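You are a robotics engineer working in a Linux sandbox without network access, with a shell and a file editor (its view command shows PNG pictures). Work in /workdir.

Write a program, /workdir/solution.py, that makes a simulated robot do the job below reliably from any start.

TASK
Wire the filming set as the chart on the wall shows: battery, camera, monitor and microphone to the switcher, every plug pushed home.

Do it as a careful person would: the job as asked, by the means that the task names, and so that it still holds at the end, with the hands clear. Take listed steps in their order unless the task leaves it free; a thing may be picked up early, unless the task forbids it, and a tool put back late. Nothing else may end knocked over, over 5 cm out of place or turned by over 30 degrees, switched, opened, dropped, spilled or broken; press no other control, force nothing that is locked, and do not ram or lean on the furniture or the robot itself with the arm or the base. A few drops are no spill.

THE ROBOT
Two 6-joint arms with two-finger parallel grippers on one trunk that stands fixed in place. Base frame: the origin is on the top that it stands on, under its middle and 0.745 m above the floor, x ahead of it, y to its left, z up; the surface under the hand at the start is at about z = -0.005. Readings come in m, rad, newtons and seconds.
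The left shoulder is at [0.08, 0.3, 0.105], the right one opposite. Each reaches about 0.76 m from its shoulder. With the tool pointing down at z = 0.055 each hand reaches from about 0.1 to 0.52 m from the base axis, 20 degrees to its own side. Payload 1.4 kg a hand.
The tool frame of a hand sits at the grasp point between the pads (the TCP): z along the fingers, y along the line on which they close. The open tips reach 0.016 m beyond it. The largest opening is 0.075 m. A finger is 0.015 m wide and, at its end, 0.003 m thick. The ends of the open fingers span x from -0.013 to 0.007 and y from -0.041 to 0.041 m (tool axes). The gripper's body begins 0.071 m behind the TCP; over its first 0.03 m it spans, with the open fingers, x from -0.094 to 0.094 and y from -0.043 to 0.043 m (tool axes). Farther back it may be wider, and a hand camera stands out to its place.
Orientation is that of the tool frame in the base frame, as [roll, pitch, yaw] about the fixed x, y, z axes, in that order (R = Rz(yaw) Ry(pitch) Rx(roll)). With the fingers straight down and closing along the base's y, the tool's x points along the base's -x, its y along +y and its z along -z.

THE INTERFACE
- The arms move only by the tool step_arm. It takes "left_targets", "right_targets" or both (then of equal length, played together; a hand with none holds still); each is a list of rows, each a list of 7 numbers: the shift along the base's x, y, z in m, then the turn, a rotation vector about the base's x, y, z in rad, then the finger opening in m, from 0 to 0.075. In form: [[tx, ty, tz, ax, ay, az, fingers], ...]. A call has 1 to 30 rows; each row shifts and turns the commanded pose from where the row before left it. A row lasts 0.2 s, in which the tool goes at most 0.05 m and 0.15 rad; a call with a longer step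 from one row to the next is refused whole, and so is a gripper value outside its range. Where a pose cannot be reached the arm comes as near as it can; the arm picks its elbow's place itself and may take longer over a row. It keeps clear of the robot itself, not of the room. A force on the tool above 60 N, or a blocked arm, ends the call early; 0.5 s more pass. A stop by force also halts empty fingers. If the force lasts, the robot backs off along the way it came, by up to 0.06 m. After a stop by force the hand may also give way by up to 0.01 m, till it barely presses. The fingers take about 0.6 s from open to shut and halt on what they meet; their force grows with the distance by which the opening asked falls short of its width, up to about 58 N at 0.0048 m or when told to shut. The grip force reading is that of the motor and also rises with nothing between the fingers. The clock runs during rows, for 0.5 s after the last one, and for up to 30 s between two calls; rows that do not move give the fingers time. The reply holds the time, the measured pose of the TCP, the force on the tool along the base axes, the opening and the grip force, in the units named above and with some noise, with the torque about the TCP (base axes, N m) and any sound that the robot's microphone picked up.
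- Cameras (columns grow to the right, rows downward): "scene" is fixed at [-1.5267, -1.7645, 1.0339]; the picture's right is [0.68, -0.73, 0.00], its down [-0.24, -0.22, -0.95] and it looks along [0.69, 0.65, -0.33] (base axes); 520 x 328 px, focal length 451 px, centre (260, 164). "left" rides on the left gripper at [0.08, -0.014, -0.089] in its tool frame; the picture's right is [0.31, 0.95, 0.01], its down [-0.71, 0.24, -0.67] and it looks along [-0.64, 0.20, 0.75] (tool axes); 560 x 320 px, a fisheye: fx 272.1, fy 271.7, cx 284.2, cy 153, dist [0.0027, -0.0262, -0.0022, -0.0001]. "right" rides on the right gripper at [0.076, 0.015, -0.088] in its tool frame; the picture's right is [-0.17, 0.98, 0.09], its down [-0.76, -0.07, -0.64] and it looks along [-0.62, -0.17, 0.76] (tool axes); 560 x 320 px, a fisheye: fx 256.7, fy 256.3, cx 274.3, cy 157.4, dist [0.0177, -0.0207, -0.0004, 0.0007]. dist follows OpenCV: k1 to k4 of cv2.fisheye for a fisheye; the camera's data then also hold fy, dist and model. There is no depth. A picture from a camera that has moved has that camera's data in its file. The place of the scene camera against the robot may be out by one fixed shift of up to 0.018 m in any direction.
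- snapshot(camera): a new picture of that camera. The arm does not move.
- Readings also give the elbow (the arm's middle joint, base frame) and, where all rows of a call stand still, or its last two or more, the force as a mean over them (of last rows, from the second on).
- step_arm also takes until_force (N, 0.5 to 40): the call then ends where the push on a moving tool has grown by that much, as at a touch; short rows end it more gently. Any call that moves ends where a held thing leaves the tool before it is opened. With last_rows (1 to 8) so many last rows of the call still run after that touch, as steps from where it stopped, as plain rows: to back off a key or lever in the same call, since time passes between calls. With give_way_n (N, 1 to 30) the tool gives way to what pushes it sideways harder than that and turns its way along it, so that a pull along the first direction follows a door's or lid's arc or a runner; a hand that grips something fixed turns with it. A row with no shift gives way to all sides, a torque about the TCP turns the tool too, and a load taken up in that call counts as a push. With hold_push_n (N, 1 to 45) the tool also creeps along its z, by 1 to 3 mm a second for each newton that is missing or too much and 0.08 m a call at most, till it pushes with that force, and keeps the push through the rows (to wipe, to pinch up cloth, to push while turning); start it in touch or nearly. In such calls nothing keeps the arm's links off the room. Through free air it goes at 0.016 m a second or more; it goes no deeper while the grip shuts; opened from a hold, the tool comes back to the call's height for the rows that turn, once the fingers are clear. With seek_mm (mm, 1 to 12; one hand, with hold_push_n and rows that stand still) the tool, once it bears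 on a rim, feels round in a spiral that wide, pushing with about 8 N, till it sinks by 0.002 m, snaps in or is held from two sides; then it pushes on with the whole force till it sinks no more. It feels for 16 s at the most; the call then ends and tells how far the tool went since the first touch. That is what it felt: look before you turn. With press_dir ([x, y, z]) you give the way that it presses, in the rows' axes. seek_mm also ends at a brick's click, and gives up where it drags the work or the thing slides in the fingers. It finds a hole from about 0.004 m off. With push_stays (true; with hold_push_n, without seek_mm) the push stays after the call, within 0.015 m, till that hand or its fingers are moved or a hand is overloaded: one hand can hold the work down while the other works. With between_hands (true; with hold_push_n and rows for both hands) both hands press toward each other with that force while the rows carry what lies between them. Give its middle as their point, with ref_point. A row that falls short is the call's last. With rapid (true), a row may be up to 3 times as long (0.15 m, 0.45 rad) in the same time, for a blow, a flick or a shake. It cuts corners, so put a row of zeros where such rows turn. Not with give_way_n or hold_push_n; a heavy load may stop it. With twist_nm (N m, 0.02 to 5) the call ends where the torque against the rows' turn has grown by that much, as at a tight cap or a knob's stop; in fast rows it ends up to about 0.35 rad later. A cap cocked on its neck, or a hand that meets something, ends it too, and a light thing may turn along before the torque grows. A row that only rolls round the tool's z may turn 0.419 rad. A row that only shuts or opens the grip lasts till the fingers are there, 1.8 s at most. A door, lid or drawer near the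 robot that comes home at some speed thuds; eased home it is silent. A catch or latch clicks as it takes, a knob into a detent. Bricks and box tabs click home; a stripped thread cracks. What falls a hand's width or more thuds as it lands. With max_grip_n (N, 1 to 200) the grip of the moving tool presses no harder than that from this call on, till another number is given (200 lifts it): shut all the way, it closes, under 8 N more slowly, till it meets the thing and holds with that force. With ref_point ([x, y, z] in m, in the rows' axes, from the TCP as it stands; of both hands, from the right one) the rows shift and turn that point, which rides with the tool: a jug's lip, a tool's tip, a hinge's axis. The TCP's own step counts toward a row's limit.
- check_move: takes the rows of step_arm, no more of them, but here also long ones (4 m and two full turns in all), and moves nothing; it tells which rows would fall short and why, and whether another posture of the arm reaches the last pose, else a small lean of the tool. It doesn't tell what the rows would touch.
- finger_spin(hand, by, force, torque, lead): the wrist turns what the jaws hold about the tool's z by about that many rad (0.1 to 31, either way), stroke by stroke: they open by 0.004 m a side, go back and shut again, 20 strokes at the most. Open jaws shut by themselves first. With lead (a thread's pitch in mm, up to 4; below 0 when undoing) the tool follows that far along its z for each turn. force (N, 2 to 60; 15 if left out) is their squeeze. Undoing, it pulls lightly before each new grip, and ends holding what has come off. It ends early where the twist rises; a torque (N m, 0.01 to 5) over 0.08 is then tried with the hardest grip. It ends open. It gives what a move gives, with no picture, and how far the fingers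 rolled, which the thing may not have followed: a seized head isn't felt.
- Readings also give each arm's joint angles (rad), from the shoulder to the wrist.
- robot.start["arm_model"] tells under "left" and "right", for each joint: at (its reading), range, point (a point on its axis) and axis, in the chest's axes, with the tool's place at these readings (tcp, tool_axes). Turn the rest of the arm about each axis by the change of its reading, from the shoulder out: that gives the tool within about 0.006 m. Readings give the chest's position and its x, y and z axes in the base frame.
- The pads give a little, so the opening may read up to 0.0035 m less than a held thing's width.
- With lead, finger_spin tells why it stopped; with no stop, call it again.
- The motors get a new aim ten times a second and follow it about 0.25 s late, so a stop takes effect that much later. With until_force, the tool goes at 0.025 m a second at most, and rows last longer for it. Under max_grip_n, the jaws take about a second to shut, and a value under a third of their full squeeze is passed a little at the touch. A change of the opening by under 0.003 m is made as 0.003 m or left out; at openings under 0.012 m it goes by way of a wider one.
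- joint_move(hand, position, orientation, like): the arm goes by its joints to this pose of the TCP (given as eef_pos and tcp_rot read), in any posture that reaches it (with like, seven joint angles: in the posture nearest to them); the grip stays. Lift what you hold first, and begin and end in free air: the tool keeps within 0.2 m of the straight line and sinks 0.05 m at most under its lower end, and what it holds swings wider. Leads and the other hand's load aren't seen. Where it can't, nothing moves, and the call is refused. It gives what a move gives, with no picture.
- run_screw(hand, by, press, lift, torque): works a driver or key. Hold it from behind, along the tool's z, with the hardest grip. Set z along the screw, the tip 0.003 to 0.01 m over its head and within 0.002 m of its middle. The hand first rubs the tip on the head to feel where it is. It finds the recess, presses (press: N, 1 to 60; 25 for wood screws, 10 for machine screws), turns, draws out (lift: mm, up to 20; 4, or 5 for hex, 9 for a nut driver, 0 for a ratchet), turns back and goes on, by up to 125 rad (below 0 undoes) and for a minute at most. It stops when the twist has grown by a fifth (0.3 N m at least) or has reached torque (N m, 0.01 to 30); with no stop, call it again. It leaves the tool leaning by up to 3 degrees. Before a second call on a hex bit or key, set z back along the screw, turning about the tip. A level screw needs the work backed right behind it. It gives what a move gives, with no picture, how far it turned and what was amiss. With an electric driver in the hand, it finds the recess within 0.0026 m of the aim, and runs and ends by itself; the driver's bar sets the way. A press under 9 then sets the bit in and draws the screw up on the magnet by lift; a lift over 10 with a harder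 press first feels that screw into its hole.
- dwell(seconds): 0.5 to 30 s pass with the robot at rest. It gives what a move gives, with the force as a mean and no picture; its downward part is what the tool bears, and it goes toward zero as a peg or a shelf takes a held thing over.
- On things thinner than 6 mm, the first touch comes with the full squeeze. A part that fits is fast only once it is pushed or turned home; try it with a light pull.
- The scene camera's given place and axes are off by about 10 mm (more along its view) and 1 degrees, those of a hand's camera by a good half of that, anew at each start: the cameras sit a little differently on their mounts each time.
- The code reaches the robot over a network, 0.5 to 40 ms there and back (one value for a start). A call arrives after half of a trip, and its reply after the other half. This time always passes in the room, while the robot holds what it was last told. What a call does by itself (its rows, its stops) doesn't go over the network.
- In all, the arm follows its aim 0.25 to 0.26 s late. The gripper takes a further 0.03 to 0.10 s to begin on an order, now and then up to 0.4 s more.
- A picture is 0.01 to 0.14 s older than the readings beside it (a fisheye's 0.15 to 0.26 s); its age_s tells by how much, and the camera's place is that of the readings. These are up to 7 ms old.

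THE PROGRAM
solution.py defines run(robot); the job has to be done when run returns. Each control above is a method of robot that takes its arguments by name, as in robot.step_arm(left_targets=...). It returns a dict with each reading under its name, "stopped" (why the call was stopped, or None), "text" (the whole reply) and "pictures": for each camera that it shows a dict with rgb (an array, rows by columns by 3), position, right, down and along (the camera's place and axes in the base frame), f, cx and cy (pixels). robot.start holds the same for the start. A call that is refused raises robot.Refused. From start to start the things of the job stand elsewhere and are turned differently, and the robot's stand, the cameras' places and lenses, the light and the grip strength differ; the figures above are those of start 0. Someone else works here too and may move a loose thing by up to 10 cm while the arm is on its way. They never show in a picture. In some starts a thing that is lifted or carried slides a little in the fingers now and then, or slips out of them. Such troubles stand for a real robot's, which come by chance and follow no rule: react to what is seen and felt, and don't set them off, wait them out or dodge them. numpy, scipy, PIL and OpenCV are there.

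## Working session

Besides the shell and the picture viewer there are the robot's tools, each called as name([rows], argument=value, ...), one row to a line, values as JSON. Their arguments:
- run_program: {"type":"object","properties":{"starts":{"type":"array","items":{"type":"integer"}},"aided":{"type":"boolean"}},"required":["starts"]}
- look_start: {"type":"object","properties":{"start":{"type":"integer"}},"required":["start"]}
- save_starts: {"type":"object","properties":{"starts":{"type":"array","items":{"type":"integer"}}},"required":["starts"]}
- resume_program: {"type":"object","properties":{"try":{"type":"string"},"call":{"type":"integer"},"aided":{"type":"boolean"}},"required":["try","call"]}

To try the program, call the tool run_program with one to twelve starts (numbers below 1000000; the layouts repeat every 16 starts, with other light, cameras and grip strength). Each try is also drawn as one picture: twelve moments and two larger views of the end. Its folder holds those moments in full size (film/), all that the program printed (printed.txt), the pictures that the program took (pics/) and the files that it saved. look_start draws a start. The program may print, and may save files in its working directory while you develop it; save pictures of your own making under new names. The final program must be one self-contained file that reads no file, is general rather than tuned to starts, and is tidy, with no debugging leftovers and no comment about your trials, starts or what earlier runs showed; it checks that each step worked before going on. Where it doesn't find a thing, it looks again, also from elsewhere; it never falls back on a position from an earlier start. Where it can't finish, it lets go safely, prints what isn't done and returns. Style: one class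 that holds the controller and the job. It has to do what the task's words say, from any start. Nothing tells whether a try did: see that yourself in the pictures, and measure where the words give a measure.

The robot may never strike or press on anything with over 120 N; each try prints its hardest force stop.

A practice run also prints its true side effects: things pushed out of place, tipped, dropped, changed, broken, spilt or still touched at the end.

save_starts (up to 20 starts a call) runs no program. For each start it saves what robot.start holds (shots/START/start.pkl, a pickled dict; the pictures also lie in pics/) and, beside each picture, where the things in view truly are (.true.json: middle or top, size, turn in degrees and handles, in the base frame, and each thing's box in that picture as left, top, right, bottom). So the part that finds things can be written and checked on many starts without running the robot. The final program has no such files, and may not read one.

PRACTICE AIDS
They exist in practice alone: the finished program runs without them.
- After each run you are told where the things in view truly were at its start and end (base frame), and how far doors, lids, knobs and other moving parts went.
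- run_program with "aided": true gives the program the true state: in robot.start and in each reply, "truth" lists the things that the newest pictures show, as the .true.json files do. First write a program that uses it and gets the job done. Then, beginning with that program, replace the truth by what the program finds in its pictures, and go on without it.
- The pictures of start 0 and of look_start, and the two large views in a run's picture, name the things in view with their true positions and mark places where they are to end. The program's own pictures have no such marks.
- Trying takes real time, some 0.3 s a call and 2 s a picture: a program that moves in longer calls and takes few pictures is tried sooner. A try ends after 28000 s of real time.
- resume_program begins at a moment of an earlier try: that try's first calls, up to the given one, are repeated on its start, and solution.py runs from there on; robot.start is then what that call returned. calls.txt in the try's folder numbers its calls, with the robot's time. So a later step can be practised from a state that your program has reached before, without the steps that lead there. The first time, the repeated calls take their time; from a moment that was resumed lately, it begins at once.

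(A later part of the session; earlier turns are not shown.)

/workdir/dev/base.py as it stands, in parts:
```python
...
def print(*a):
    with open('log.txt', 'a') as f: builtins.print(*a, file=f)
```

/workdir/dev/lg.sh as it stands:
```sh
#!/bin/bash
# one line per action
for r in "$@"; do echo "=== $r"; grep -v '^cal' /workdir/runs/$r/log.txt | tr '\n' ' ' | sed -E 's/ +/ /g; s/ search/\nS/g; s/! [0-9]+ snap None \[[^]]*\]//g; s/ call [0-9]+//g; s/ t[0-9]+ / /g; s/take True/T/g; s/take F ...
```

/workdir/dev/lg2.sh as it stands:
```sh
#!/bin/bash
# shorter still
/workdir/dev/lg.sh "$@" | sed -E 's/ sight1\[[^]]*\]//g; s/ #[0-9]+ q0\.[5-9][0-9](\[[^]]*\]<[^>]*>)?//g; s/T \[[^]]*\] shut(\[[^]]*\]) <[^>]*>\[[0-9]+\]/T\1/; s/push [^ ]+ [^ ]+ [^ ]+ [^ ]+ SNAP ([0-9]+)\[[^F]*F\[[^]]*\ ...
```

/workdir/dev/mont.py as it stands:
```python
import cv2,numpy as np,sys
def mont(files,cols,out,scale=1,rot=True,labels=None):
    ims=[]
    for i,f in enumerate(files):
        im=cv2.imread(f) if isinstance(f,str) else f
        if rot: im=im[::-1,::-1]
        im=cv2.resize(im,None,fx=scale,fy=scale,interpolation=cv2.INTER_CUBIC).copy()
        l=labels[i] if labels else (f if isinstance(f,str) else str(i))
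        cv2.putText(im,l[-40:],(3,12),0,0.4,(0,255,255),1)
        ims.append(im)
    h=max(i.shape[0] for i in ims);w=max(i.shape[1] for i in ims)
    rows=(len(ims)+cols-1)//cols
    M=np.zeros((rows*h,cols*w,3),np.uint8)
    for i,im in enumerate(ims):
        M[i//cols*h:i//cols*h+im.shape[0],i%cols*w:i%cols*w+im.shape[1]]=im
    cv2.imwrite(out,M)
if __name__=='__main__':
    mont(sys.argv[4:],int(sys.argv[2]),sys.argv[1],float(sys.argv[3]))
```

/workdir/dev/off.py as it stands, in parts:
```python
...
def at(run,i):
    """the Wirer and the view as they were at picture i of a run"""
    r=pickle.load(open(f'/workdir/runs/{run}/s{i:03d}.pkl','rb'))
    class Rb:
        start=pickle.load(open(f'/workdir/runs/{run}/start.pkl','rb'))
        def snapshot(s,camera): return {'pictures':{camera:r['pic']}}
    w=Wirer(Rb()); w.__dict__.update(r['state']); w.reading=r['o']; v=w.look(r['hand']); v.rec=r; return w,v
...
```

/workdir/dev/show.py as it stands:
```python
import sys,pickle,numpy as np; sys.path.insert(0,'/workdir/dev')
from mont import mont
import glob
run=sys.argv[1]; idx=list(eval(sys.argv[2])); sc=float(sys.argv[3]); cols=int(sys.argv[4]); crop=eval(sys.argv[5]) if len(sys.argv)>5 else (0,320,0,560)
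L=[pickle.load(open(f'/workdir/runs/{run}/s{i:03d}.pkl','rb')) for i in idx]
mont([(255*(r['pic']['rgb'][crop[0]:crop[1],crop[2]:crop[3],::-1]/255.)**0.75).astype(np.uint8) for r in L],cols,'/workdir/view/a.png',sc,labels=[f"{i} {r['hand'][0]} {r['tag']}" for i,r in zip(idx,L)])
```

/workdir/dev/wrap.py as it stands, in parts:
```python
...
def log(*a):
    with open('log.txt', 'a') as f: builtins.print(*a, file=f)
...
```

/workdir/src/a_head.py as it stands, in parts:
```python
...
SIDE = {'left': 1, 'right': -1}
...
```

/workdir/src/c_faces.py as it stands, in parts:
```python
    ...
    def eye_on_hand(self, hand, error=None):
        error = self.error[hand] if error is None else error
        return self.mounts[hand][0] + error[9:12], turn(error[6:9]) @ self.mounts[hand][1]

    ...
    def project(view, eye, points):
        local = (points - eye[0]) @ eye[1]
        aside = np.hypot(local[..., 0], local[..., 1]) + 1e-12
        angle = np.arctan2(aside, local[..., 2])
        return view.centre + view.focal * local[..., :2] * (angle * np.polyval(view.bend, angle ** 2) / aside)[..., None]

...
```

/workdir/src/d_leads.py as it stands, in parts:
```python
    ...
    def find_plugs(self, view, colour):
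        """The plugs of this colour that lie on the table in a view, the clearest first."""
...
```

View /workdir/runs/038_start54/film.png

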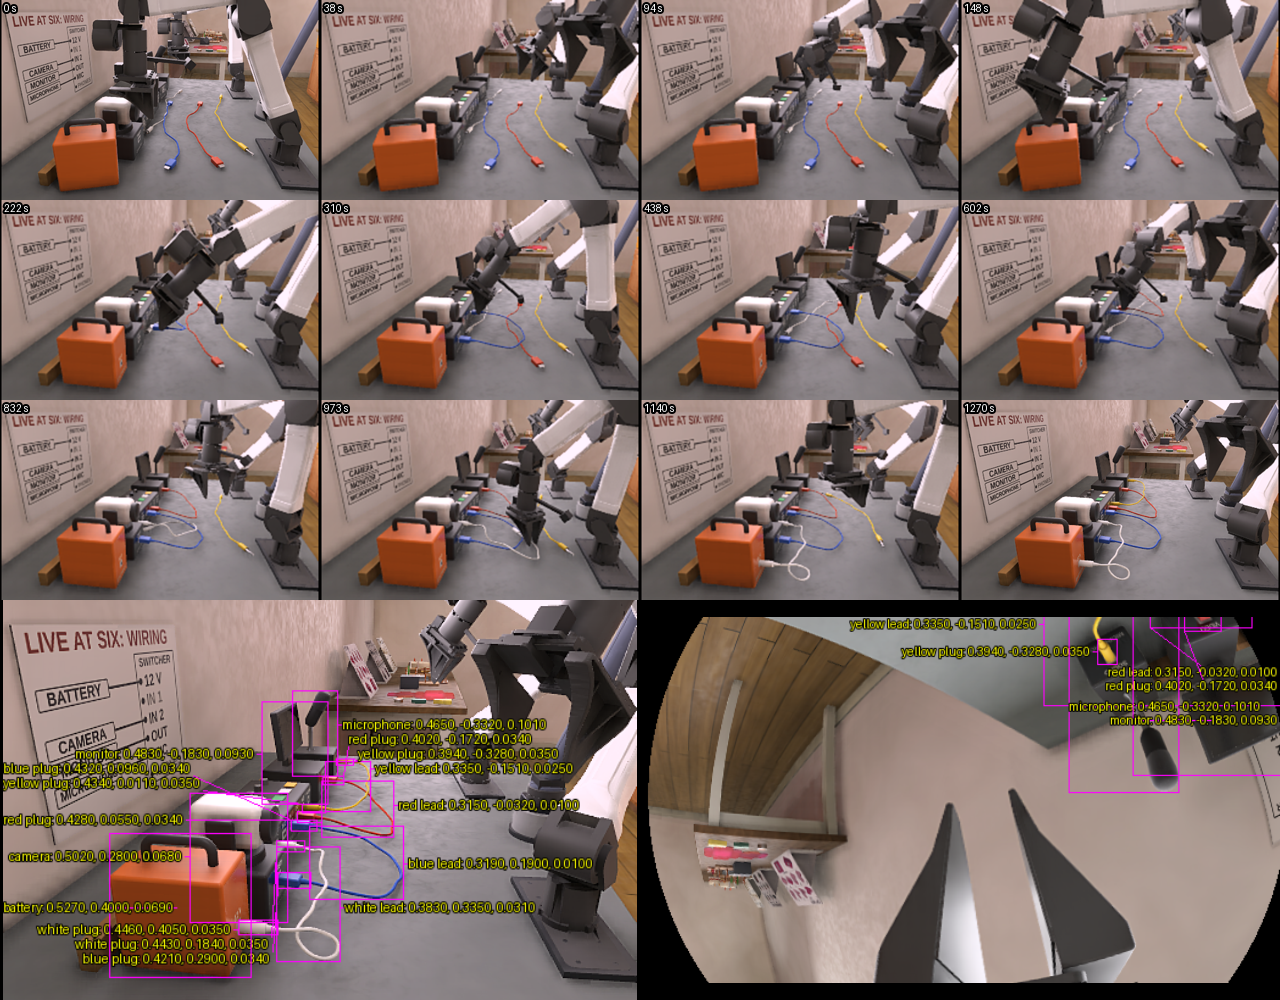

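```bash
cd /workdir; for n in 49 55; do grep -B4 -A4 " after" runs/038_start$n/log.txt | cut -c1-240; echo; done; grep -A5 "#12[59] t\|#13[0] t\|#126 t" runs/038_start54/log.txt | cut -c1-260
```

```text
  take True [-0.5 -0.9 0.6] shut[19.1] <9 37>[38]
    ! 256 None stopped in row 8 (right hand): the arm was blocked; the commanded pose is now the measured ['push', 'push', 'press', 'press']
    ! 257 None stopped in row 11 (right hand): the arm was blocked; the commanded pose is now the measure ['push', 'push', 'press', 'press']
    #58 q0.70 sight1[1.8 2.0 -0.5] sight1[-0.1 1.6 0.3] #59 q0.69[1.0 -0.5 0.4]<1 3> push [-6.8 1.7 -1.4]<-1 -3>  22[-1.2 -1.6 -8.5][-7.9 3.1 -9.7]<0 -6>F[1 -0 -1]
    after  sight1[0.1 -2.7 -0.3] sight1[0.2 -0.0 -0.1] [-0.3 2.7 -6.8] true [-0.9 3.4 -7.3]<0 -5>
    after  sight1[6.0 -1.7 -0.1] sight1[0.3 -0.0 -0.0] [-18.2 1.7 -3.6] true [-16.8 2.2 -4.4]<-1 -3>
    ! 282 snap None ['push', 'push', 'press', 'press']
    #62 q0.70 sight1[-1.3 0.0 -1.2] sight1[-0.5 0.4 1.0] #63 q0.68[0.9 -0.4 0.4]<0 4> push [-4.7 0.8 2.0]<-1 -2> SNAP 18[12.2 -1.1 1.7][7.2 0.4 -0.3]<-1 -5>F[-18 -1 2]
  ==> SEATED
 search #66 r[344 7]<52>0.99

  take True [0.1 -1.1 1.7] shut[18.9] <0 37>[37]
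    ! 345 None stopped in row 6 (right hand): the arm was blocked; the commanded pose is now the measured ['push', 'push', 'press', 'press']
    ! 346 None stopped in row 11 (right hand): the arm was blocked; the commanded pose is now the measure ['push', 'push', 'press', 'press']
    #74 q0.72 sight1[-0.2 2.2 0.9] #75 q0.69[3.2 0.0 -1.1]<0 3> push [-6.9 2.0 0.9]<-1 -2>  30[-2.0 -9.1 -5.0][-5.5 -6.7 -6.8]<0 -6>F[-0 -0 0]
    after  sight1[-1.6 5.4 -0.4] sight1[-0.0 -0.0 0.0] [1.6 -5.3 -4.8] true [-0.4 -5.0 -4.4]<0 -5>
    after  sight1[2.6 6.9 0.3] sight1[-0.2 0.1 0.1] [-12.2 -7.0 -3.6] true [-14.4 -6.7 -3.5]<-1 -3>
    ! 374 snap None ['push', 'push', 'press', 'press']
    #78 q0.71 sight1[0.8 -0.5 -0.6] #79 q0.69[4.5 -0.2 -1.5]<-0 3> push [-6.1 -1.1 1.9]<-1 -2> SNAP 24[16.0 -2.1 0.5][7.9 -0.4 0.1]<0 -4>F[-18 4 -2]
  ==> SEATED
 search #84 w[294 323]<68>1.00 w[258 -109]<-82>0.98 y[148 -224]<-84>0.99 y[192 217]<100>0.99

DO call 511 #126 t1002 left white [337 360] <31> way <0 43>  ('battery', '12 V') cost 0.5
  take True [-0.3 1.1 2.2] shut[12.6] <0 43>[32]
    #127 q0.52 sight1[1.9 -0.7 -0.5]
  ==> -
 search #129 w[340 363]<32>1.00
    NO TRAVEL #129 right [160 -382 219] [244 -158 142] <48 -5 102 95 -26 116> at [160 -382 219] look_at
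--
DO call 533 #130 t1040 left white [340 363] <32> way <0 43>  ('battery', '12 V') cost 3.0
  take True [-0.1 -0.2 2.2] shut[12.6] <0 43>[32]
    ! 557 snap None ['push', 'push', 'press', 'press']
    #131 q0.50 sight1[0.9 -0.0 -0.1] sight0[0.0 0.0 0.0] #132 q0.48[0.2 0.3 2.1]<-0 -4> push [-57.8 -0.1 0.7]<-179 0> SNAP 12[15.8 -1.5 1.2][-43.6 -1.1 0.7]<-179 0>F[-8 -0 -3]
  ==> SEATED
 search #137 y[153 -197]<-100>0.96 y[144 250]<118>0.96
```

run_program(starts=[50,53,56,57,59,60,61,62], aided=true)

```text
start 50: the program ran to its end; ended at 1080 s after 572 calls; force stops 0; side effects: none; picture: runs/039_start50/film.png
truly, at the start (base frame, m): yellow lead middle [0.177, -0.105, 0.001]; yellow plug middle [0.153, 0.123, 0.005], turned 16.0 degrees; yellow plug middle [0.163, -0.334, 0.005], turned 179.0 degrees; red lead middle [0.193, 0.088, 0.002]; red plug middle [0.166, 0.296, 0.004], turned 20.0 degrees; red plug middle [0.236, -0.114, 0.005], turned -139.0 degrees; white lead middle [0.357, 0.07, 0.002]; white plug middle [0.244, 0.245, 0.005], turned 60.0 degrees; white plug middle [0.389, -0.143, 0.005], turned -177.0 degrees; blue lead middle [0.332, 0.066, 0.001]; blue plug middle [0.3, 0.278, 0.004], turned 22.0 degrees; blue plug middle [0.296, -0.145, 0.004], turned 170.0 degrees; battery middle [0.438, 0.36, 0.071], turned -106.0 degrees; monitor middle [0.475, -0.222, 0.094], turned -90.0 degrees; camera middle [0.454, 0.21, 0.07], turned -83.0 degrees; microphone middle [0.422, -0.374, 0.102], turned -97.0 degrees
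truly, at the end (base frame, m): yellow lead middle [0.316, -0.221, 0.03]; yellow plug middle [0.409, -0.063, 0.039], turned 94.0 degrees; yellow plug middle [0.414, -0.368, 0.039], turned 90.0 degrees; red lead middle [0.29, -0.128, 0.016]; red plug middle [0.396, -0.023, 0.039], turned -86.0 degrees; red plug middle [0.399, -0.223, 0.038], turned -89.0 degrees; white lead middle [0.292, 0.211, 0.016]; white plug middle [0.402, 0.32, 0.039], turned -89.0 degrees; white plug middle [0.387, 0.099, 0.039], turned -85.0 degrees; blue lead middle [0.278, 0.113, 0.016]; blue plug middle [0.377, 0.2, 0.038], turned -84.0 degrees; blue plug middle [0.393, 0.017, 0.038], turned -83.0 degrees; small fountain tier middle [0.318, 0.437, 0.013], turned -57.0 degrees; microphone middle [0.482, -0.368, 0.102], turned -90.0 degrees; battery middle [0.479, 0.321, 0.071], turned -89.0 degrees; large fountain tier middle [0.258, 0.67, 0.016], turned -128.0 degrees

start 53: the program ran to its end; ended at 1063 s after 557 calls; force stops 0; side effects: none; picture: runs/039_start53/film.png
truly, at the start (base frame, m): yellow lead middle [0.213, 0.098, -0.007]; yellow plug middle [0.2, 0.325, -0.003], turned -3.0 degrees; yellow plug middle [0.267, -0.126, -0.003], turned -166.0 degrees; red lead middle [0.27, 0.197, -0.007]; red plug middle [0.237, 0.407, -0.004], turned -18.0 degrees; red plug middle [0.279, -0.021, -0.004], turned -172.0 degrees; white lead middle [0.328, 0.05, -0.007]; white plug middle [0.307, 0.267, -0.003], turned 2.0 degrees; white plug middle [0.337, -0.169, -0.003], turned 175.0 degrees; blue lead middle [0.341, 0.131, -0.006]; blue plug middle [0.315, 0.341, -0.004], turned -20.0 degrees; blue plug middle [0.404, -0.08, -0.004], turned -172.0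 degrees; microphone middle [0.513, -0.226, 0.096], turned -111.0 degrees; switcher middle [0.497, 0.153, 0.03], turned -83.0 degrees; camera middle [0.449, 0.358, 0.064], turned -90.0 degrees; monitor middle [0.523, -0.07, 0.088], turned -83.0 degrees
truly, at the end (base frame, m): yellow lead middle [0.361, -0.075, 0.011]; yellow plug middle [0.439, 0.084, 0.032], turned -83.0 degrees; yellow plug middle [0.474, -0.217, 0.032], turned -84.0 degrees; red lead middle [0.332, -0.004, 0.012]; red plug middle [0.425, 0.125, 0.032], turned -83.0 degrees; red plug middle [0.449, -0.079, 0.032], turned -83.0 degrees; white lead middle [0.3, 0.344, 0.011]; white plug middle [0.387, 0.466, 0.032], turned -83.0 degrees; white plug middle [0.411, 0.249, 0.032], turned -82.0 degrees; blue lead middle [0.314, 0.257, 0.007]; blue plug middle [0.4, 0.347, 0.031], turned -85.0 degrees; blue plug middle [0.42, 0.166, 0.032], turned -82.0 degrees; small fountain tier middle [0.272, 0.585, 0.005], turned -128.0 degrees; camera middle [0.478, 0.355, 0.064], turned -83.0 degrees; battery middle [0.465, 0.475, 0.065], turned -83.0 degrees; large fountain tier middle [0.188, 0.736, 0.009], turned -81.0 degrees

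start 56: the program ran to its end; ended at 978 s after 531 calls; force stops 0; side effects: none; picture: runs/039_start56/film.png
truly, at the start (base frame, m): yellow lead middle [0.247, -0.018, -0.003]; yellow plug middle [0.174, 0.201, 0.001], turned 22.0 degrees; yellow plug middle [0.261, -0.243, 0.001], turned 170.0 degrees; red lead middle [0.289, 0.04, -0.002]; red plug middle [0.259, 0.254, 0.0], turned 11.0 degrees; red plug middle [0.229, -0.156, 0.001], turned 141.0 degrees; white lead middle [0.305, -0.046, 0.0]; white plug middle [0.351, 0.167, 0.001], turned -20.0 degrees; white plug middle [0.309, -0.266, 0.001], turned 178.0 degrees; blue lead middle [0.358, 0.074, -0.003]; blue plug middle [0.313, 0.28, 0.0], turned 42.0 degrees; blue plug middle [0.392, -0.143, 0.0], turned -161.0 degrees; camera middle [0.439, 0.31, 0.07], turned -48.0 degrees; microphone middle [0.443, -0.328, 0.102], turned -147.0 degrees; battery middle [0.412, 0.442, 0.071], turned -52.0 degrees; monitor middle [0.487, -0.171, 0.094], turned -86.0 degrees
truly, at the end (base frame, m): yellow lead middle [0.318, -0.18, 0.02]; yellow plug middle [0.407, -0.02, 0.036], turned -86.0 degrees; yellow plug middle [0.413, -0.332, 0.037], turned -85.0 degrees; red lead middle [0.274, 0.173, 0.015]; red plug middle [0.356, 0.246, 0.037], turned -89.0 degrees; red plug middle [0.392, 0.064, 0.036], turned -87.0 degrees; white lead middle [0.276, 0.241, 0.013]; white plug middle [0.374, 0.369, 0.036], turned -84.0 degrees; white plug middle [0.386, 0.149, 0.036], turned -87.0 degrees; blue lead middle [0.3, -0.065, 0.012]; blue plug middle [0.394, 0.022, 0.036], turned -86.0 degrees; blue plug middle [0.406, -0.177, 0.036], turned -86.0 degrees; small fountain tier middle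 [0.225, 0.513, 0.009], turned -138.0 degrees; battery middle [0.454, 0.376, 0.071], turned -85.0 degrees; camera middle [0.436, 0.252, 0.07], turned -85.0 degrees; microphone middle [0.482, -0.326, 0.102], turned -85.0 degrees

start 57: the program ran to its end; ended at 2080 s after 1074 calls; force stops 0; side effects: none; picture: runs/039_start57/film.png
truly, at the start (base frame, m): yellow lead middle [0.141, -0.156, -0.005]; yellow plug middle [0.15, 0.074, -0.001], turned -10.0 degrees; yellow plug middle [0.15, -0.387, -0.001], turned 178.0 degrees; red lead middle [0.24, 0.115, -0.005]; red plug middle [0.272, 0.33, -0.001], turned -8.0 degrees; red plug middle [0.199, -0.09, -0.001], turned 134.0 degrees; white lead middle [0.264, -0.008, -0.005]; white plug middle [0.298, 0.209, -0.001], turned -10.0 degrees; white plug middle [0.251, -0.23, -0.001], turned 178.0 degrees; blue lead middle [0.32, -0.016, -0.005]; blue plug middle [0.403, 0.188, -0.001], turned -29.0 degrees; blue plug middle [0.273, -0.233, -0.001], turned 171.0 degrees; battery middle [0.512, 0.287, 0.071], turned -65.0 degrees; monitor middle [0.392, -0.303, 0.095], turned -105.0 degrees; small fountain tier middle [0.448, 0.389, 0.008], turned -82.0 degrees; microphone middle [0.299, -0.421, 0.104], turned -157.0 degrees
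truly, at the end (base frame, m): yellow lead middle [0.146, -0.275, 0.008]; yellow plug middle [0.258, -0.137, 0.036], turned -76.0 degrees; yellow plug middle [0.085, -0.484, -0.001], turned 160.0 degrees; red lead middle [0.222, 0.066, 0.019]; red plug middle [0.399, 0.141, 0.035], turned -100.0 degrees; red plug middle [0.225, -0.053, 0.035], turned -79.0 degrees; white lead middle [0.263, 0.159, 0.012]; white plug middle [0.437, 0.258, 0.036], turned -102.0 degrees; white plug middle [0.204, 0.031, 0.035], turned -76.0 degrees; blue lead middle [0.168, -0.207, 0.011]; blue plug middle [0.236, -0.096, 0.035], turned -78.0 degrees; blue plug middle [0.313, -0.282, 0.035], turned -104.0 degrees; microphone middle [0.33, -0.443, 0.104], turned -92.0 degrees; monitor middle [0.392, -0.303, 0.095], turned -105.0 degrees; small fountain tier middle [0.448, 0.389, 0.008], turned -82.0 degrees; large fountain tier middle [0.459, 0.529, 0.011], turned -130.0 degrees
Not done: the microphone is not wired to the switcher.

start 59: the program ran to its end; ended at 1300 s after 680 calls; force stops 0; side effects: none; picture: runs/039_start59/film.png
truly, at the start (base frame, m): yellow lead middle [0.223, 0.033, -0.003]; yellow plug middle [0.204, 0.244, 0.001], turned 37.0 degrees; yellow plug middle [0.118, -0.162, 0.001], turned 145.0 degrees; red lead middle [0.339, 0.058, -0.003]; red plug middle [0.3, 0.274, 0.0], turned 23.0 degrees; red plug middle [0.344, -0.163, 0.0], turned -180.0 degrees; white lead middle [0.247, -0.039, -0.003]; white plug middle [0.314, 0.173, 0.001], turned -14.0 degrees; white plug middle [0.183, -0.251, 0.001], turned 159.0 degrees; blue lead middle [0.319, -0.104, -0.001]; blue plug middle [0.384, 0.101, 0.0], turned -17.0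 degrees; blue plug middle [0.294, -0.318, 0.0], turned -166.0 degrees; battery middle [0.511, 0.313, 0.069], turned -96.0 degrees; microphone middle [0.375, -0.408, 0.099], turned -85.0 degrees; monitor middle [0.447, -0.264, 0.092], turned -99.0 degrees; camera middle [0.489, 0.159, 0.068], turned -90.0 degrees
truly, at the end (base frame, m): yellow lead middle [0.295, -0.242, 0.023]; yellow plug middle [0.406, -0.096, 0.036], turned -98.0 degrees; yellow plug middle [0.362, -0.406, 0.035], turned 81.0 degrees; red lead middle [0.302, 0.08, 0.012]; red plug middle [0.408, -0.013, 0.036], turned -97.0 degrees; white lead middle [0.328, 0.207, 0.021]; white plug middle [0.434, 0.32, 0.035], turned -95.0 degrees; white plug middle [0.42, 0.07, 0.035], turned -100.0 degrees; blue lead middle [0.297, -0.113, 0.014]; blue plug middle [0.402, -0.053, 0.035], turned -99.0 degrees; blue plug middle [0.372, -0.253, 0.035], turned -101.0 degrees; small fountain tier middle [0.38, 0.491, 0.009], turned -149.0 degrees; microphone middle [0.429, -0.416, 0.099], turned -99.0 degrees; monitor middle [0.449, -0.266, 0.092], turned -99.0 degrees; large fountain tier middle [0.338, 0.632, 0.013], turned -51.0 degrees; battery middle [0.511, 0.313, 0.069], turned -96.0 degrees

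start 60: the program ran to its end; ended at 1048 s after 562 calls; force stops 0; side effects: none; picture: runs/039_start60/film.png
truly, at the start (base frame, m): yellow lead middle [0.24, -0.085, -0.002]; yellow plug middle [0.195, 0.134, 0.002], turned 32.0 degrees; yellow plug middle [0.231, -0.31, 0.002], turned -166.0 degrees; red lead middle [0.315, 0.06, 0.001]; red plug middle [0.266, 0.27, 0.001], turned 28.0 degrees; red plug middle [0.326, -0.153, 0.003], turned 176.0 degrees; white lead middle [0.349, -0.09, 0.001]; white plug middle [0.316, 0.121, 0.003], turned -2.0 degrees; white plug middle [0.408, -0.299, 0.002], turned -179.0 degrees; blue lead middle [0.362, 0.053, -0.002]; blue plug middle [0.355, 0.264, 0.001], turned 15.0 degrees; blue plug middle [0.395, -0.13, 0.001], turned -147.0 degrees; battery middle [0.357, 0.38, 0.068], turned -90.0 degrees; camera middle [0.434, 0.249, 0.067], turned -87.0 degrees; microphone middle [0.542, -0.329, 0.099], turned -107.0 degrees; monitor middle [0.537, -0.168, 0.091], turned -80.0 degrees
truly, at the end (base frame, m): yellow lead middle [0.37, -0.185, 0.018]; yellow plug middle [0.452, -0.026, 0.036], turned -79.0 degrees; yellow plug middle [0.477, -0.328, 0.036], turned -80.0 degrees; red lead middle [0.302, 0.153, 0.016]; red plug middle [0.372, 0.234, 0.036], turned -86.0 degrees; red plug middle [0.427, 0.052, 0.036], turned -79.0 degrees; white lead middle [0.286, 0.217, 0.016]; white plug middle [0.359, 0.35, 0.035], turned -75.0 degrees; white plug middle [0.412, 0.133, 0.036], turned -81.0 degrees; blue lead middle [0.352, -0.113, 0.012]; blue plug middle [0.434, 0.012, 0.035], turned -79.0 degrees; blue plug middle [0.461, -0.183, 0.035], turned -77.0 degrees; small fountain tier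 middle [0.305, 0.483, 0.01], turned -139.0 degrees; battery middle [0.435, 0.364, 0.068], turned -80.0 degrees; camera middle [0.449, 0.245, 0.067], turned -81.0 degrees; microphone middle [0.543, -0.316, 0.099], turned -80.0 degrees

start 61: the program ran to its end; ended at 1770 s after 824 calls; force stops 0; side effects: none; picture: runs/039_start61/film.png
truly, at the start (base frame, m): yellow lead middle [0.203, -0.177, -0.005]; yellow plug middle [0.253, -0.404, -0.001], turned -165.0 degrees; red lead middle [0.217, -0.047, -0.004]; red plug middle [0.181, -0.267, -0.002], turned 169.0 degrees; white lead middle [0.307, -0.02, -0.005]; white plug middle [0.334, 0.199, -0.001], turned 10.0 degrees; white plug middle [0.247, -0.233, -0.001], turned 167.0 degrees; blue lead middle [0.345, 0.061, -0.004]; blue plug middle [0.351, 0.268, -0.002], turned -46.0 degrees; blue plug middle [0.321, -0.148, -0.002], turned 144.0 degrees; battery middle [0.522, 0.318, 0.07], turned -130.0 degrees; monitor middle [0.431, -0.277, 0.095], turned -97.0 degrees; camera middle [0.502, 0.159, 0.069], turned -99.0 degrees; microphone middle [0.377, -0.451, 0.103], turned -158.0 degrees; small fountain tier middle [0.34, 0.455, 0.007], turned -157.0 degrees; switcher middle [0.468, -0.042, 0.034], turned -98.0 degrees
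truly, at the end (base frame, m): yellow lead middle [0.202, -0.177, -0.005]; yellow plug middle [0.253, -0.404, -0.001], turned -163.0 degrees; red lead middle [0.256, -0.071, -0.005]; red plug middle [0.289, -0.292, -0.002], turned -167.0 degrees; white lead middle [0.291, 0.179, 0.016]; white plug middle [0.315, 0.37, -0.001], turned -7.0 degrees; blue lead middle [0.305, 0.112, 0.014]; small fountain tier middle [0.34, 0.455, 0.007], turned -157.0 degrees; microphone middle [0.39, -0.41, 0.103], turned -100.0 degrees; monitor middle [0.431, -0.277, 0.095], turned -97.0 degrees; battery middle [0.501, 0.279, 0.07], turned -99.0 degrees; large fountain tier middle [0.366, 0.651, 0.011], turned -53.0 degrees; camera middle [0.502, 0.159, 0.069], turned -99.0 degrees
Not done: the battery is not wired to the switcher.
Not done: the monitor is not wired to the switcher.
Not done: the microphone is not wired to the switcher.

start 62: the program ran to its end; ended at 892 s after 492 calls; force stops 0; side effects: none; picture: runs/039_start62/film.png
truly, at the start (base frame, m): yellow lead middle [0.181, -0.106, 0.0]; yellow plug middle [0.077, 0.097, 0.004], turned 18.0 degrees; yellow plug middle [0.3, -0.302, 0.004], turned -159.0 degrees; red lead middle [0.241, 0.12, 0.0]; red plug middle [0.179, 0.331, 0.004], turned 17.0 degrees; red plug middle [0.324, -0.085, 0.004], turned -157.0 degrees; white lead middle [0.36, -0.057, 0.002]; white plug middle [0.277, 0.147, 0.004], turned 21.0 degrees; white plug middle [0.426, -0.267, 0.004], turned -165.0 degrees; blue lead middle [0.319, 0.105, 0.0]; blue plug middle [0.275, 0.322, 0.004], turned 11.0 degrees; blue plug middle [0.351, -0.114, 0.004], turned -175.0 degrees; camera middle [0.437, 0.281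, 0.073], turned -75.0 degrees; battery middle [0.391, 0.4, 0.074], turned -79.0 degrees; monitor middle [0.522, -0.153, 0.097], turned -80.0 degrees; microphone middle [0.531, -0.324, 0.105], turned -48.0 degrees
truly, at the end (base frame, m): yellow lead middle [0.368, -0.179, 0.028]; yellow plug middle [0.43, -0.006, 0.04], turned -80.0 degrees; yellow plug middle [0.485, -0.322, 0.04], turned -80.0 degrees; red lead middle [0.321, -0.076, 0.016]; red plug middle [0.412, 0.034, 0.04], turned -79.0 degrees; red plug middle [0.443, -0.167, 0.04], turned -82.0 degrees; white lead middle [0.252, 0.249, 0.017]; white plug middle [0.313, 0.385, 0.04], turned -79.0 degrees; white plug middle [0.391, 0.16, 0.04], turned -79.0 degrees; blue lead middle [0.282, 0.149, 0.016]; blue plug middle [0.37, 0.267, 0.039], turned -77.0 degrees; blue plug middle [0.405, 0.076, 0.04], turned -80.0 degrees; battery middle [0.391, 0.4, 0.074], turned -79.0 degrees; small fountain tier middle [0.309, 0.525, 0.012], turned -42.0 degrees; large fountain tier middle [0.209, 0.625, 0.016], turned -99.0 degrees; camera middle [0.448, 0.284, 0.073], turned -78.0 degrees
```

```bash
cd /workdir; cat > dev/odd.sh <<'E'
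#!/bin/bash
# the odd events of a batch
for d in /workdir/runs/$1_start*; do echo "== ${d##*start} $(grep -c '^DO' $d/log.txt) $(tail -1 $d/log.txt)"; grep -E "STUCK|PRESS_HOME|thud|pop|NO SETTLE|Trace|after|NOWAYOUT|body" $d/log.txt | sed -E 's/ sight1\[[^]]*\]//g; s/ +/ /g' | cut -c1-150; done
E
chmod +x dev/odd.sh; dev/odd.sh 039
```

```text
== 50 15 END seated 8 calls 572 pics 125 t 1080 real 1406
== 53 12 END seated 8 calls 557 pics 121 t 1063 real 1423
== 56 19 END seated 8 calls 531 pics 99 t 978 real 1390
== 57 33 END seated 7 calls 1074 pics 297 t 2080 real 2627
 after [-1.5 -0.3 -8.0] true [-0.0 -0.6 -8.1]<0 -4>
 after [-17.1 -1.6 -4.9] true [-16.5 -1.3 -5.1]<-1 -2>
 after [2.2 6.9 -8.7] true [-0.5 6.4 -7.4]<0 -5>
 after [-11.8 8.5 -6.8] true [-14.3 8.3 -5.5]<1 -3>
 take True [8.6 -6.3 4.6] shut[2.5] <-171 3>[14] CL0.56 NOWAYOUT
== 59 24 END seated 8 calls 680 pics 158 t 1300 real 1843
 after [-0.0 1.2 -4.2] true [-0.3 1.5 -4.2]<0 -3>
 after [-16.1 0.3 -0.3] true [-16.4 1.0 -0.8]<0 -2>
== 60 17 END seated 8 calls 562 pics 120 t 1048 real 1398
== 61 30 END seated 3 calls 824 pics 238 t 1770 real 2173
== 62 16 END seated 8 calls 492 pics 99 t 892 real 1209
```

```bash
cd /workdir; dev/lg2.sh 039_start57 | cut -c1-330 | head -24; echo; dev/lg2.sh 039_start61 | cut -c1-200 | head -22
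```

```text
=== 039_start57

S #26 DO STAND battery [-152 344]<38> [-153 341]<1> shut[11.8] ~ battery [512 287 25] [513 241 -13] LF bat1
S #33 DO STAND microphone [-167 -298]<-53> [-147 -362]<0> shut[34.0] NO TRAVEL #33 right [296 -443 230] [168 -296 144] <27 -34 119 100 -28 98> at [296 -443 230] look_at NO TRAVEL #33 right [296 -443 230] [129 -441 144] <-80 -28 116 89 29 -84> at [296 -443 230] look_at NO TRAVEL #33 right [296 -443 230] [103 -537 144] <-89 1 95 9
S #38 left white [299 214] <76> <0 43> battery c14.5 T[12.4] SNAP12 SEATED
S #43 w[250 -61]<-78>0.95 left white [253 -23] <-106> <0 32> cord4 lay [189 15]<-119> c4.7 T[2.5] -
S #46 w[168 -32]<-102>0.89 left white [168 -32] <-102> <0 37> 12 V c0.8 T[12.4] SNAP10 SEATED
S #55 right blue [273 -235] <-101> <-180 3> lay [230 -360]<-74> c14.5 T[20.0] -
S #60 right blue [226 -360] <-82> <0 37> monitor c11.8 T[20.1] ! 266 stopped in row 6 right hand: the arm was blocked [push, push, press, press] ! 267 stopped in row 11 right hand: the arm was blocked measure [push, push, press, press] push [-5.6 0.6 -1.1]<-1 -2> 26[-2.7 -3.8 -9.3][-4.9 -1.9 -10.5]<0 -5>F[1 0 0] after [-1.5 -0.3
S #68 b[327 59]<54>0.94 left blue [308 25] <62> <-180 3> cord4 lay [202 20]<93> c4.5 T[2.5] BACK50 -
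S #70 b[213 64]<74>0.93 LF bat1 right blue [213 64] <74> <0 37> OUT c0.7 T[19.6] SNAP18 SEATED
S #78 left red [273 335] <77> <0 43> camera c21.2 T[20.1] SNAP4 SEATED
S #82 r[193 -102]<-132>0.99 LF bat1 left red [231 -58] <-108> <0 32> cord6 lay [200 -8]<-120> c4.2 T[2.0] -
S #86 r[146 -73]<-126>0.97 left red [146 -73] <-126> <0 37> IN 2 c1.0 T[20.1] ! 442 stopped in row 7 left hand: the arm was blocked [push, push, press, press] ! 443 stopped in row 10 left hand: the arm was blocked [push, push, press, press] push [-7.3 -2.3 -0.0]<1 -2> 30[-0.4 12.1 -8.2][-4.0 7.5 -9.9]<0 -6>F[-0 1 0] after [2.2 6
S #99 y[149 -381]<-92>1.00 y[147 63]<74>1.00 right yellow [147 63] <74> <0 37> MIC c5.9 T[12.4] SNAP10 SEATED
S #106 y[151 -398]<-75>0.99 left yellow [153 -201] <-99> <0 32> cord20 haul [247 -155]<22> c6.1 F [-0.9 -1.5 1.8] shut[0.0] -
S #113 y[145 -397]<-77>1.00 right yellow [227 -113] <-157> <-180 3> cord32 haul [248 -170]<-67> c7.8 T[2.3] -
S #124 y[88 -438]<-110>1.00 left yellow [202 -205] <-118> <0 32> cord26 haul [248 -155]<45> c10.0 T[2.3] -
S #135 y[91 -423]<-117>0.90 right yellow [213 -195] <-117> <-180 3> cord26 haul [212 -47]<90> c11.1 T[1.8] - ~ switcher [449 -90 -15] [427 -70 -27]
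S #146 y[339 -62]<-25>0.84 LF swi1 right yellow [293 -25] <-53> <-180 3> cord6 lay [204 -38]<-21> c32.8 T[2.5] CL0.56 NOWAYOUT - ~ switcher [427 -70 -27] [348 -54 -38]
S #153 y[259 -87]<-36>0.95 right yellow [259 -87] <-36> <0 37> microphone c5.8 T[11.6] BACK20 ROLL - ~ switcher [348 -54 -38] [349 -45 -32]
S #159 y[260 -90]<-31>0.92 LF swi2 right yellow [260 -90] <-31> <0 37> microphone c3.8 F -
S #172 y[259 -91]<-33>0.95 LF swi2 right yellow [259 -91] <-33> <0 37> microphone c6.3 F -
S #179 y[259 -90]<-28>0.92 LF swi2 right yellow [259 -90] <-28> <0 37> microphone c8.7 F -

=== 039_start61

S #28 DO STAND battery [-131 405]<-30> [-152 330]<0> shut[11.7] ~ battery [522 318 -40] [501 279 -9] LF bat1
S #33 DO STAND microphone [-130 -349]<-58> [-150 -361]<0> shut[34.7] ~ microphone [377 -451 -68] [390 -410 -10] LF mic1
S #38 left blue [351 271] <41> <0 43> camera c12.6 T[20.0] SNAP10 SEATED
S #43 b[328 -194]<-93>0.95 left blue [328 -194] <-93> <0 37> IN 2 c1.4 T[20.0] SNAP6 SEATED
S #50 left white [337 142] <78> <-180 3> cord6 lay [267 305]<67> c21.0 T[3.0] BACK70 -
S #55 left white [277 367] <87> <0 43> battery c18.9 T[12.9] sight0[0.0 0.0 0.0] - LF bat1
S #62 left white [277 368] <86> <0 43> battery c20.2 T[12.6] sight0[0.0 0.0 0.0] - LF bat1
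S #75 left white [277 372] <88> <0 3> lay [320 360]<70> c21.7 F -
S #80 left white [277 373] <87> <0 43> battery c22.3 T[12.9] sight0[0.0 0.0 0.0] - LF bat1
S #87 left white [312 -58] <-57> <0 37> 12 V c22.7 T[12.9] SNAP10 SEATED
S #91 w[275 391]<72>0.97 LF cam2 left white [275 391] <72> <0 43> battery c0.7 F -
S #95 w[275 392]<71>0.99 LF cam2 left white [275 392] <71> <0 43> battery c3.2 F -
S #99 w[275 393]<72>0.98 LF cam2 left white [275 393] <72> <0 3> lay [290 360]<64> c3.9 F -
S #112 w[273 388]<69>0.98 left white [273 388] <69> <0 43> battery c5.7 T[12.6] sight0[0.0 0.0 0.0] - LF bat1
S #116 w[273 398]<61>0.98 LF cam2 left white [273 398] <61> <0 3> lay [290 360]<64> c6.6 F -
S #120 w[274 398]<64>0.98 LF cam2 left white [259 361] <72> <0 3> cord4 lay [272 324]<64> c8.0 T[5.7] -
S #124 w[293 379]<48>0.99 LF cam2 left white [293 379] <48> <0 43> battery c8.2 T[12.9] sight0[0.0 0.0 0.0] - LF bat1
S #139 w[294 378]<50>0.99 left white [294 378] <50> <0 3> lay [290 360]<64> c9.6 T[12.9] -
S #141 w[294 381]<48>0.99 LF cam2 left white [294 381] <48> <0 3> haul [195 413]<158> c9.7 F -
S #145 w[293 381]<48>0.99 LF cam2 left white [293 381] <48> <0 43> battery c10.7 T[12.9] sight0[0.0 0.0 0.0] - LF bat1
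```

```bash
cd /workdir; grep -A14 "DO call .* #55 " runs/039_start61/log.txt | cut -c1-200; python dev/show.py 039_start61 "[55,56,57,93]" 1.2 2
```

```text
DO call 212 #55 t426 left white [277 367] <87> way <0 43>  ('battery', '12 V') cost 18.9
  take True [-0.0 0.7 3.9] shut[12.9] <0 43>[32]
    #56 q0.60 sight0[0.0 0.0 0.0]
  ==> -
   LF bat1
 search #62 w[305 -77]<-68>1.01 w[277 368]<86>0.97 r[181 -270]<-99>0.98 r[236 178]<91>0.98 y[137 30]<107>0.99 y[251 -396]<-76>0.99
DO call 241 #62 t486 left white [277 368] <86> way <0 43>  ('battery', '12 V') cost 20.2
  take True [-1.3 1.3 4.6] shut[12.6] <0 43>[32]
    #63 q0.60 sight0[0.0 0.0 0.0]
  ==> -
   LF bat1
 search #75 w[317 -73]<-67>1.01 w[277 372]<88>0.96 r[181 -261]<-100>0.99 r[236 178]<90>0.98 y[249 -394]<-72>1.00 y[138 30]<109>0.98
DO call 283 #75 t586 left white [277 372] <88> way <0 3>  lay [320 360]<70> cost 21.7
  take False  None
  ==> -
```

View /workdir/view/a.png

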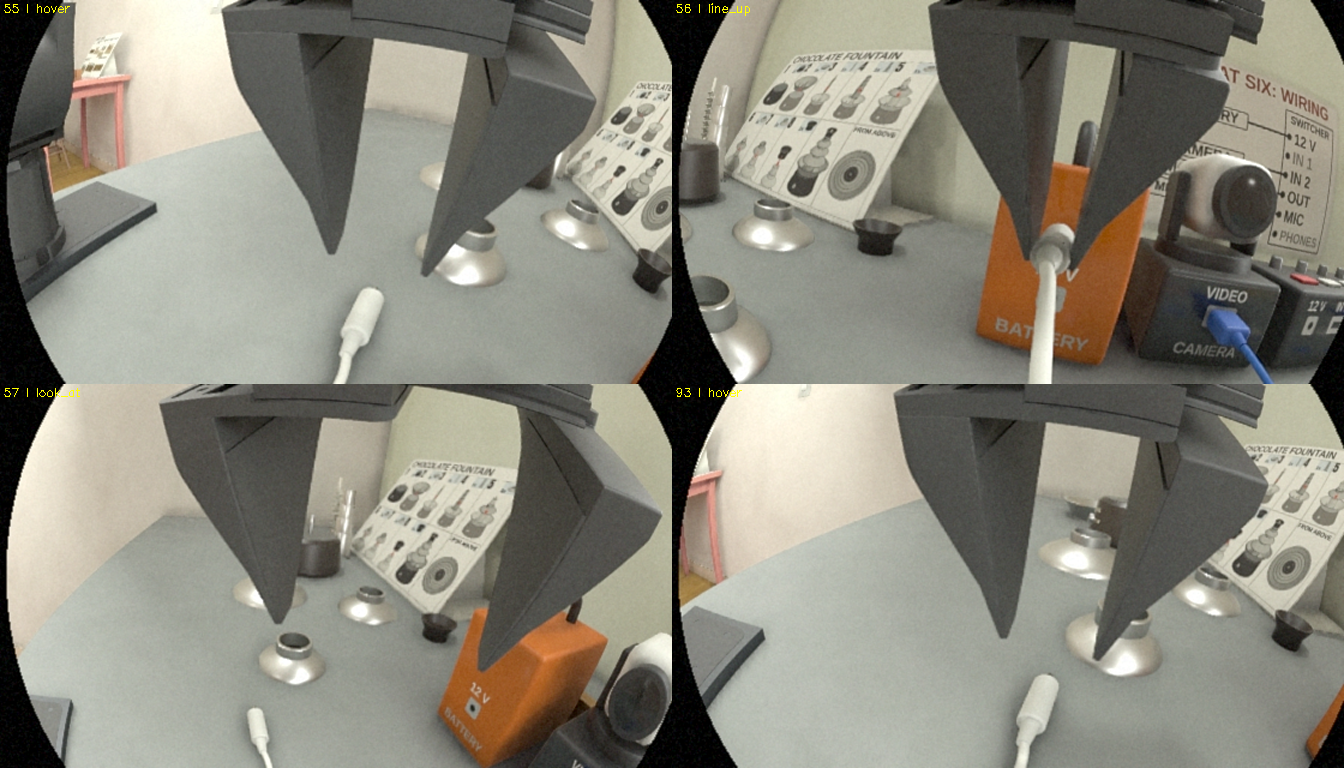

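```bash
cd /workdir/dev; cat > t51.py <<'E'
from off import *
run='039_start61'
for i in (55,75,93,97,101,118):
    w,v=at(run,i); print(i,v.rec['tag'],[(p.place*[1e3,1e3,57.3,0],round(p.score,2),len(p.cord)) for p in w.find_plugs(v,'white')])
for r in sorted(glob.glob('/workdir/runs/03[7-9]_*')):
    w,v=at(r.split('/')[-1],26); o=[]
    for h in SIDE:
        e=w.eye_on_hand(h); v.focal=np.array([w.robot.start['pictures'][h]['f']]*2); v.centre=np.array([w.robot.start['pictures'][h][k] for k in('cx','cy')]); o+=[np.round(e[0]*1e3),np.round(w.project(v,e,np.zeros(3)))]
    print(r[-7:],*o)
E
python t51.py
```

```text
55 hover [(array([272.81, 359.84,  81.51,   0.  ]), np.float64(0.88), 2)]
75 hover []
93 hover []
97 hover []
101 hover []
118 hover []
start18 [ 63. -15. -99.] [269. 114.] [  76.   15. -113.] [270. 160.]
start24 [  80.  -19. -104.] [306. 156.] [  57.   19. -107.] [280. 103.]
start25 [ 63. -14. -94.] [282. 144.] [  71.   20. -106.] [267. 118.]
start28 [  71.  -20. -110.] [272. 113.] [  75.   17. -110.] [279. 129.]
start29 [  78.  -13. -122.] [268. 138.] [  76.   11. -113.] [278. 132.]
start37 [  65.  -20. -106.] [305.  99.] [  63.   14. -101.] [294. 142.]
start41 [  78.  -14. -109.] [270. 119.] [  62.   12. -104.] [288. 102.]
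start45 [  67.  -17. -108.] [268. 138.] [  69.   17. -103.] [261. 131.]
start48 [  72.  -14. -105.] [274. 126.] [  72.   16. -100.] [286. 137.]
start49 [  66.   -8. -111.] [256.  92.] [  69.   13. -101.] [276. 149.]
start51 [  72.  -21. -118.] [283. 127.] [  70.   12. -107.] [297. 124.]
start52 [  67.  -23. -107.] [284. 144.] [  76.   20. -103.] [258. 156.]
start54 [  68.  -12. -102.] [262. 130.] [  75.   12. -103.] [296. 151.]
start55 [  75.  -14. -111.] [305. 144.] [ 58.  10. -96.] [285.  98.]
start58 [  74.  -10. -111.] [262. 125.] [  71.    8. -111.] [287. 104.]
start63 [  73.   -9. -100.] [281. 140.] [  71.    7. -105.] [292. 142.]
start50 [  71.  -10. -110.] [265. 122.] [  64.   13. -113.] [257.  91.]
start53 [  74.  -22. -111.] [296. 129.] [  70.   24. -102.] [255. 122.]
start56 [ 65. -17. -96.] [293. 130.] [  70.   25. -105.] [238. 135.]
start57 [ 67. -13. -98.] [289. 117.] [  69.   17. -107.] [254. 117.]
start59 [  77.  -10. -114.] [262. 103.] [  78.   12. -106.] [295. 151.]
start60 [  74.  -18. -110.] [283.  98.] [  73.   13. -108.] [274. 106.]
start61 [  55.   -6. -100.] [246.  93.] [  72.   13. -100.] [313. 152.]
start62 [  69.  -18. -105.] [285. 118.] [  70.   19. -109.] [288. 111.]
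```

```bash
cd /workdir; python - <<'E'
import re,glob,collections
C=collections.defaultdict(list)
for f in glob.glob('runs/03*/log.txt'):
    t=open(f).read()
    for m in re.finditer(r'DO call .*? (left|right) (\w+) \[(-?\d+) (-?\d+)\].*way <(-?\d+) (\d+)> cord.*\n(?:   .*\n)*  take (\w+) (\[.*?\]) shut\[(.*?)\]',t):
        reach=((int(m[3])-60)**2+(int(m[4])-300*(1 if m[1]=='left' else -1))**2)**.5
        C[m[6],reach>420].append(float(m[9]))
        if float(m[9])<1.3: print(f[5:16],m[1],m[2],m[3],m[4],m[5],m[6],m[7],m[8],m[9],int(reach))
for k,v in C.items(): print(k,len(v),sorted(v)[len(v)//2])
E
python dev/show.py 039_start57 "[135,136,137,146]" 1.2 2
```

```text
032_start24 right blue 301 84 0 32 True [0.3 0.2 3.4] 1.0 453
032_start18 right red 186 213 0 32 True [0.0 0.7 2.7] 0.7 528
037_start28 right white 141 185 -180 32 False [-0.6 -1.0 1.8] 0.0 491
032_start29 left red 108 -127 0 32 True [-0.0 -0.4 6.4] 1.0 429
033_start29 right red 252 -165 0 3 False [0.7 0.9 3.4] 0.0 234
038_start58 left white 357 83 0 32 True [0.0 -0.1 0.6] 1.2 367
038_start54 right red 251 115 0 32 True [0.0 -0.2 1.1] 0.6 456
039_start57 left yellow 153 -201 0 32 False [-0.9 -1.5 1.8] 0.0 509
030_start28 right white 322 93 -180 32 False [-0.6 0.3 0.4] 0.6 472
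030_start22 left white 394 72 0 32 False [-0.4 0.9 2.3] 0.7 404
('32', False) 52 2.2
('3', False) 77 2.6
('32', True) 55 2.2
('3', True) 3 2.8
```

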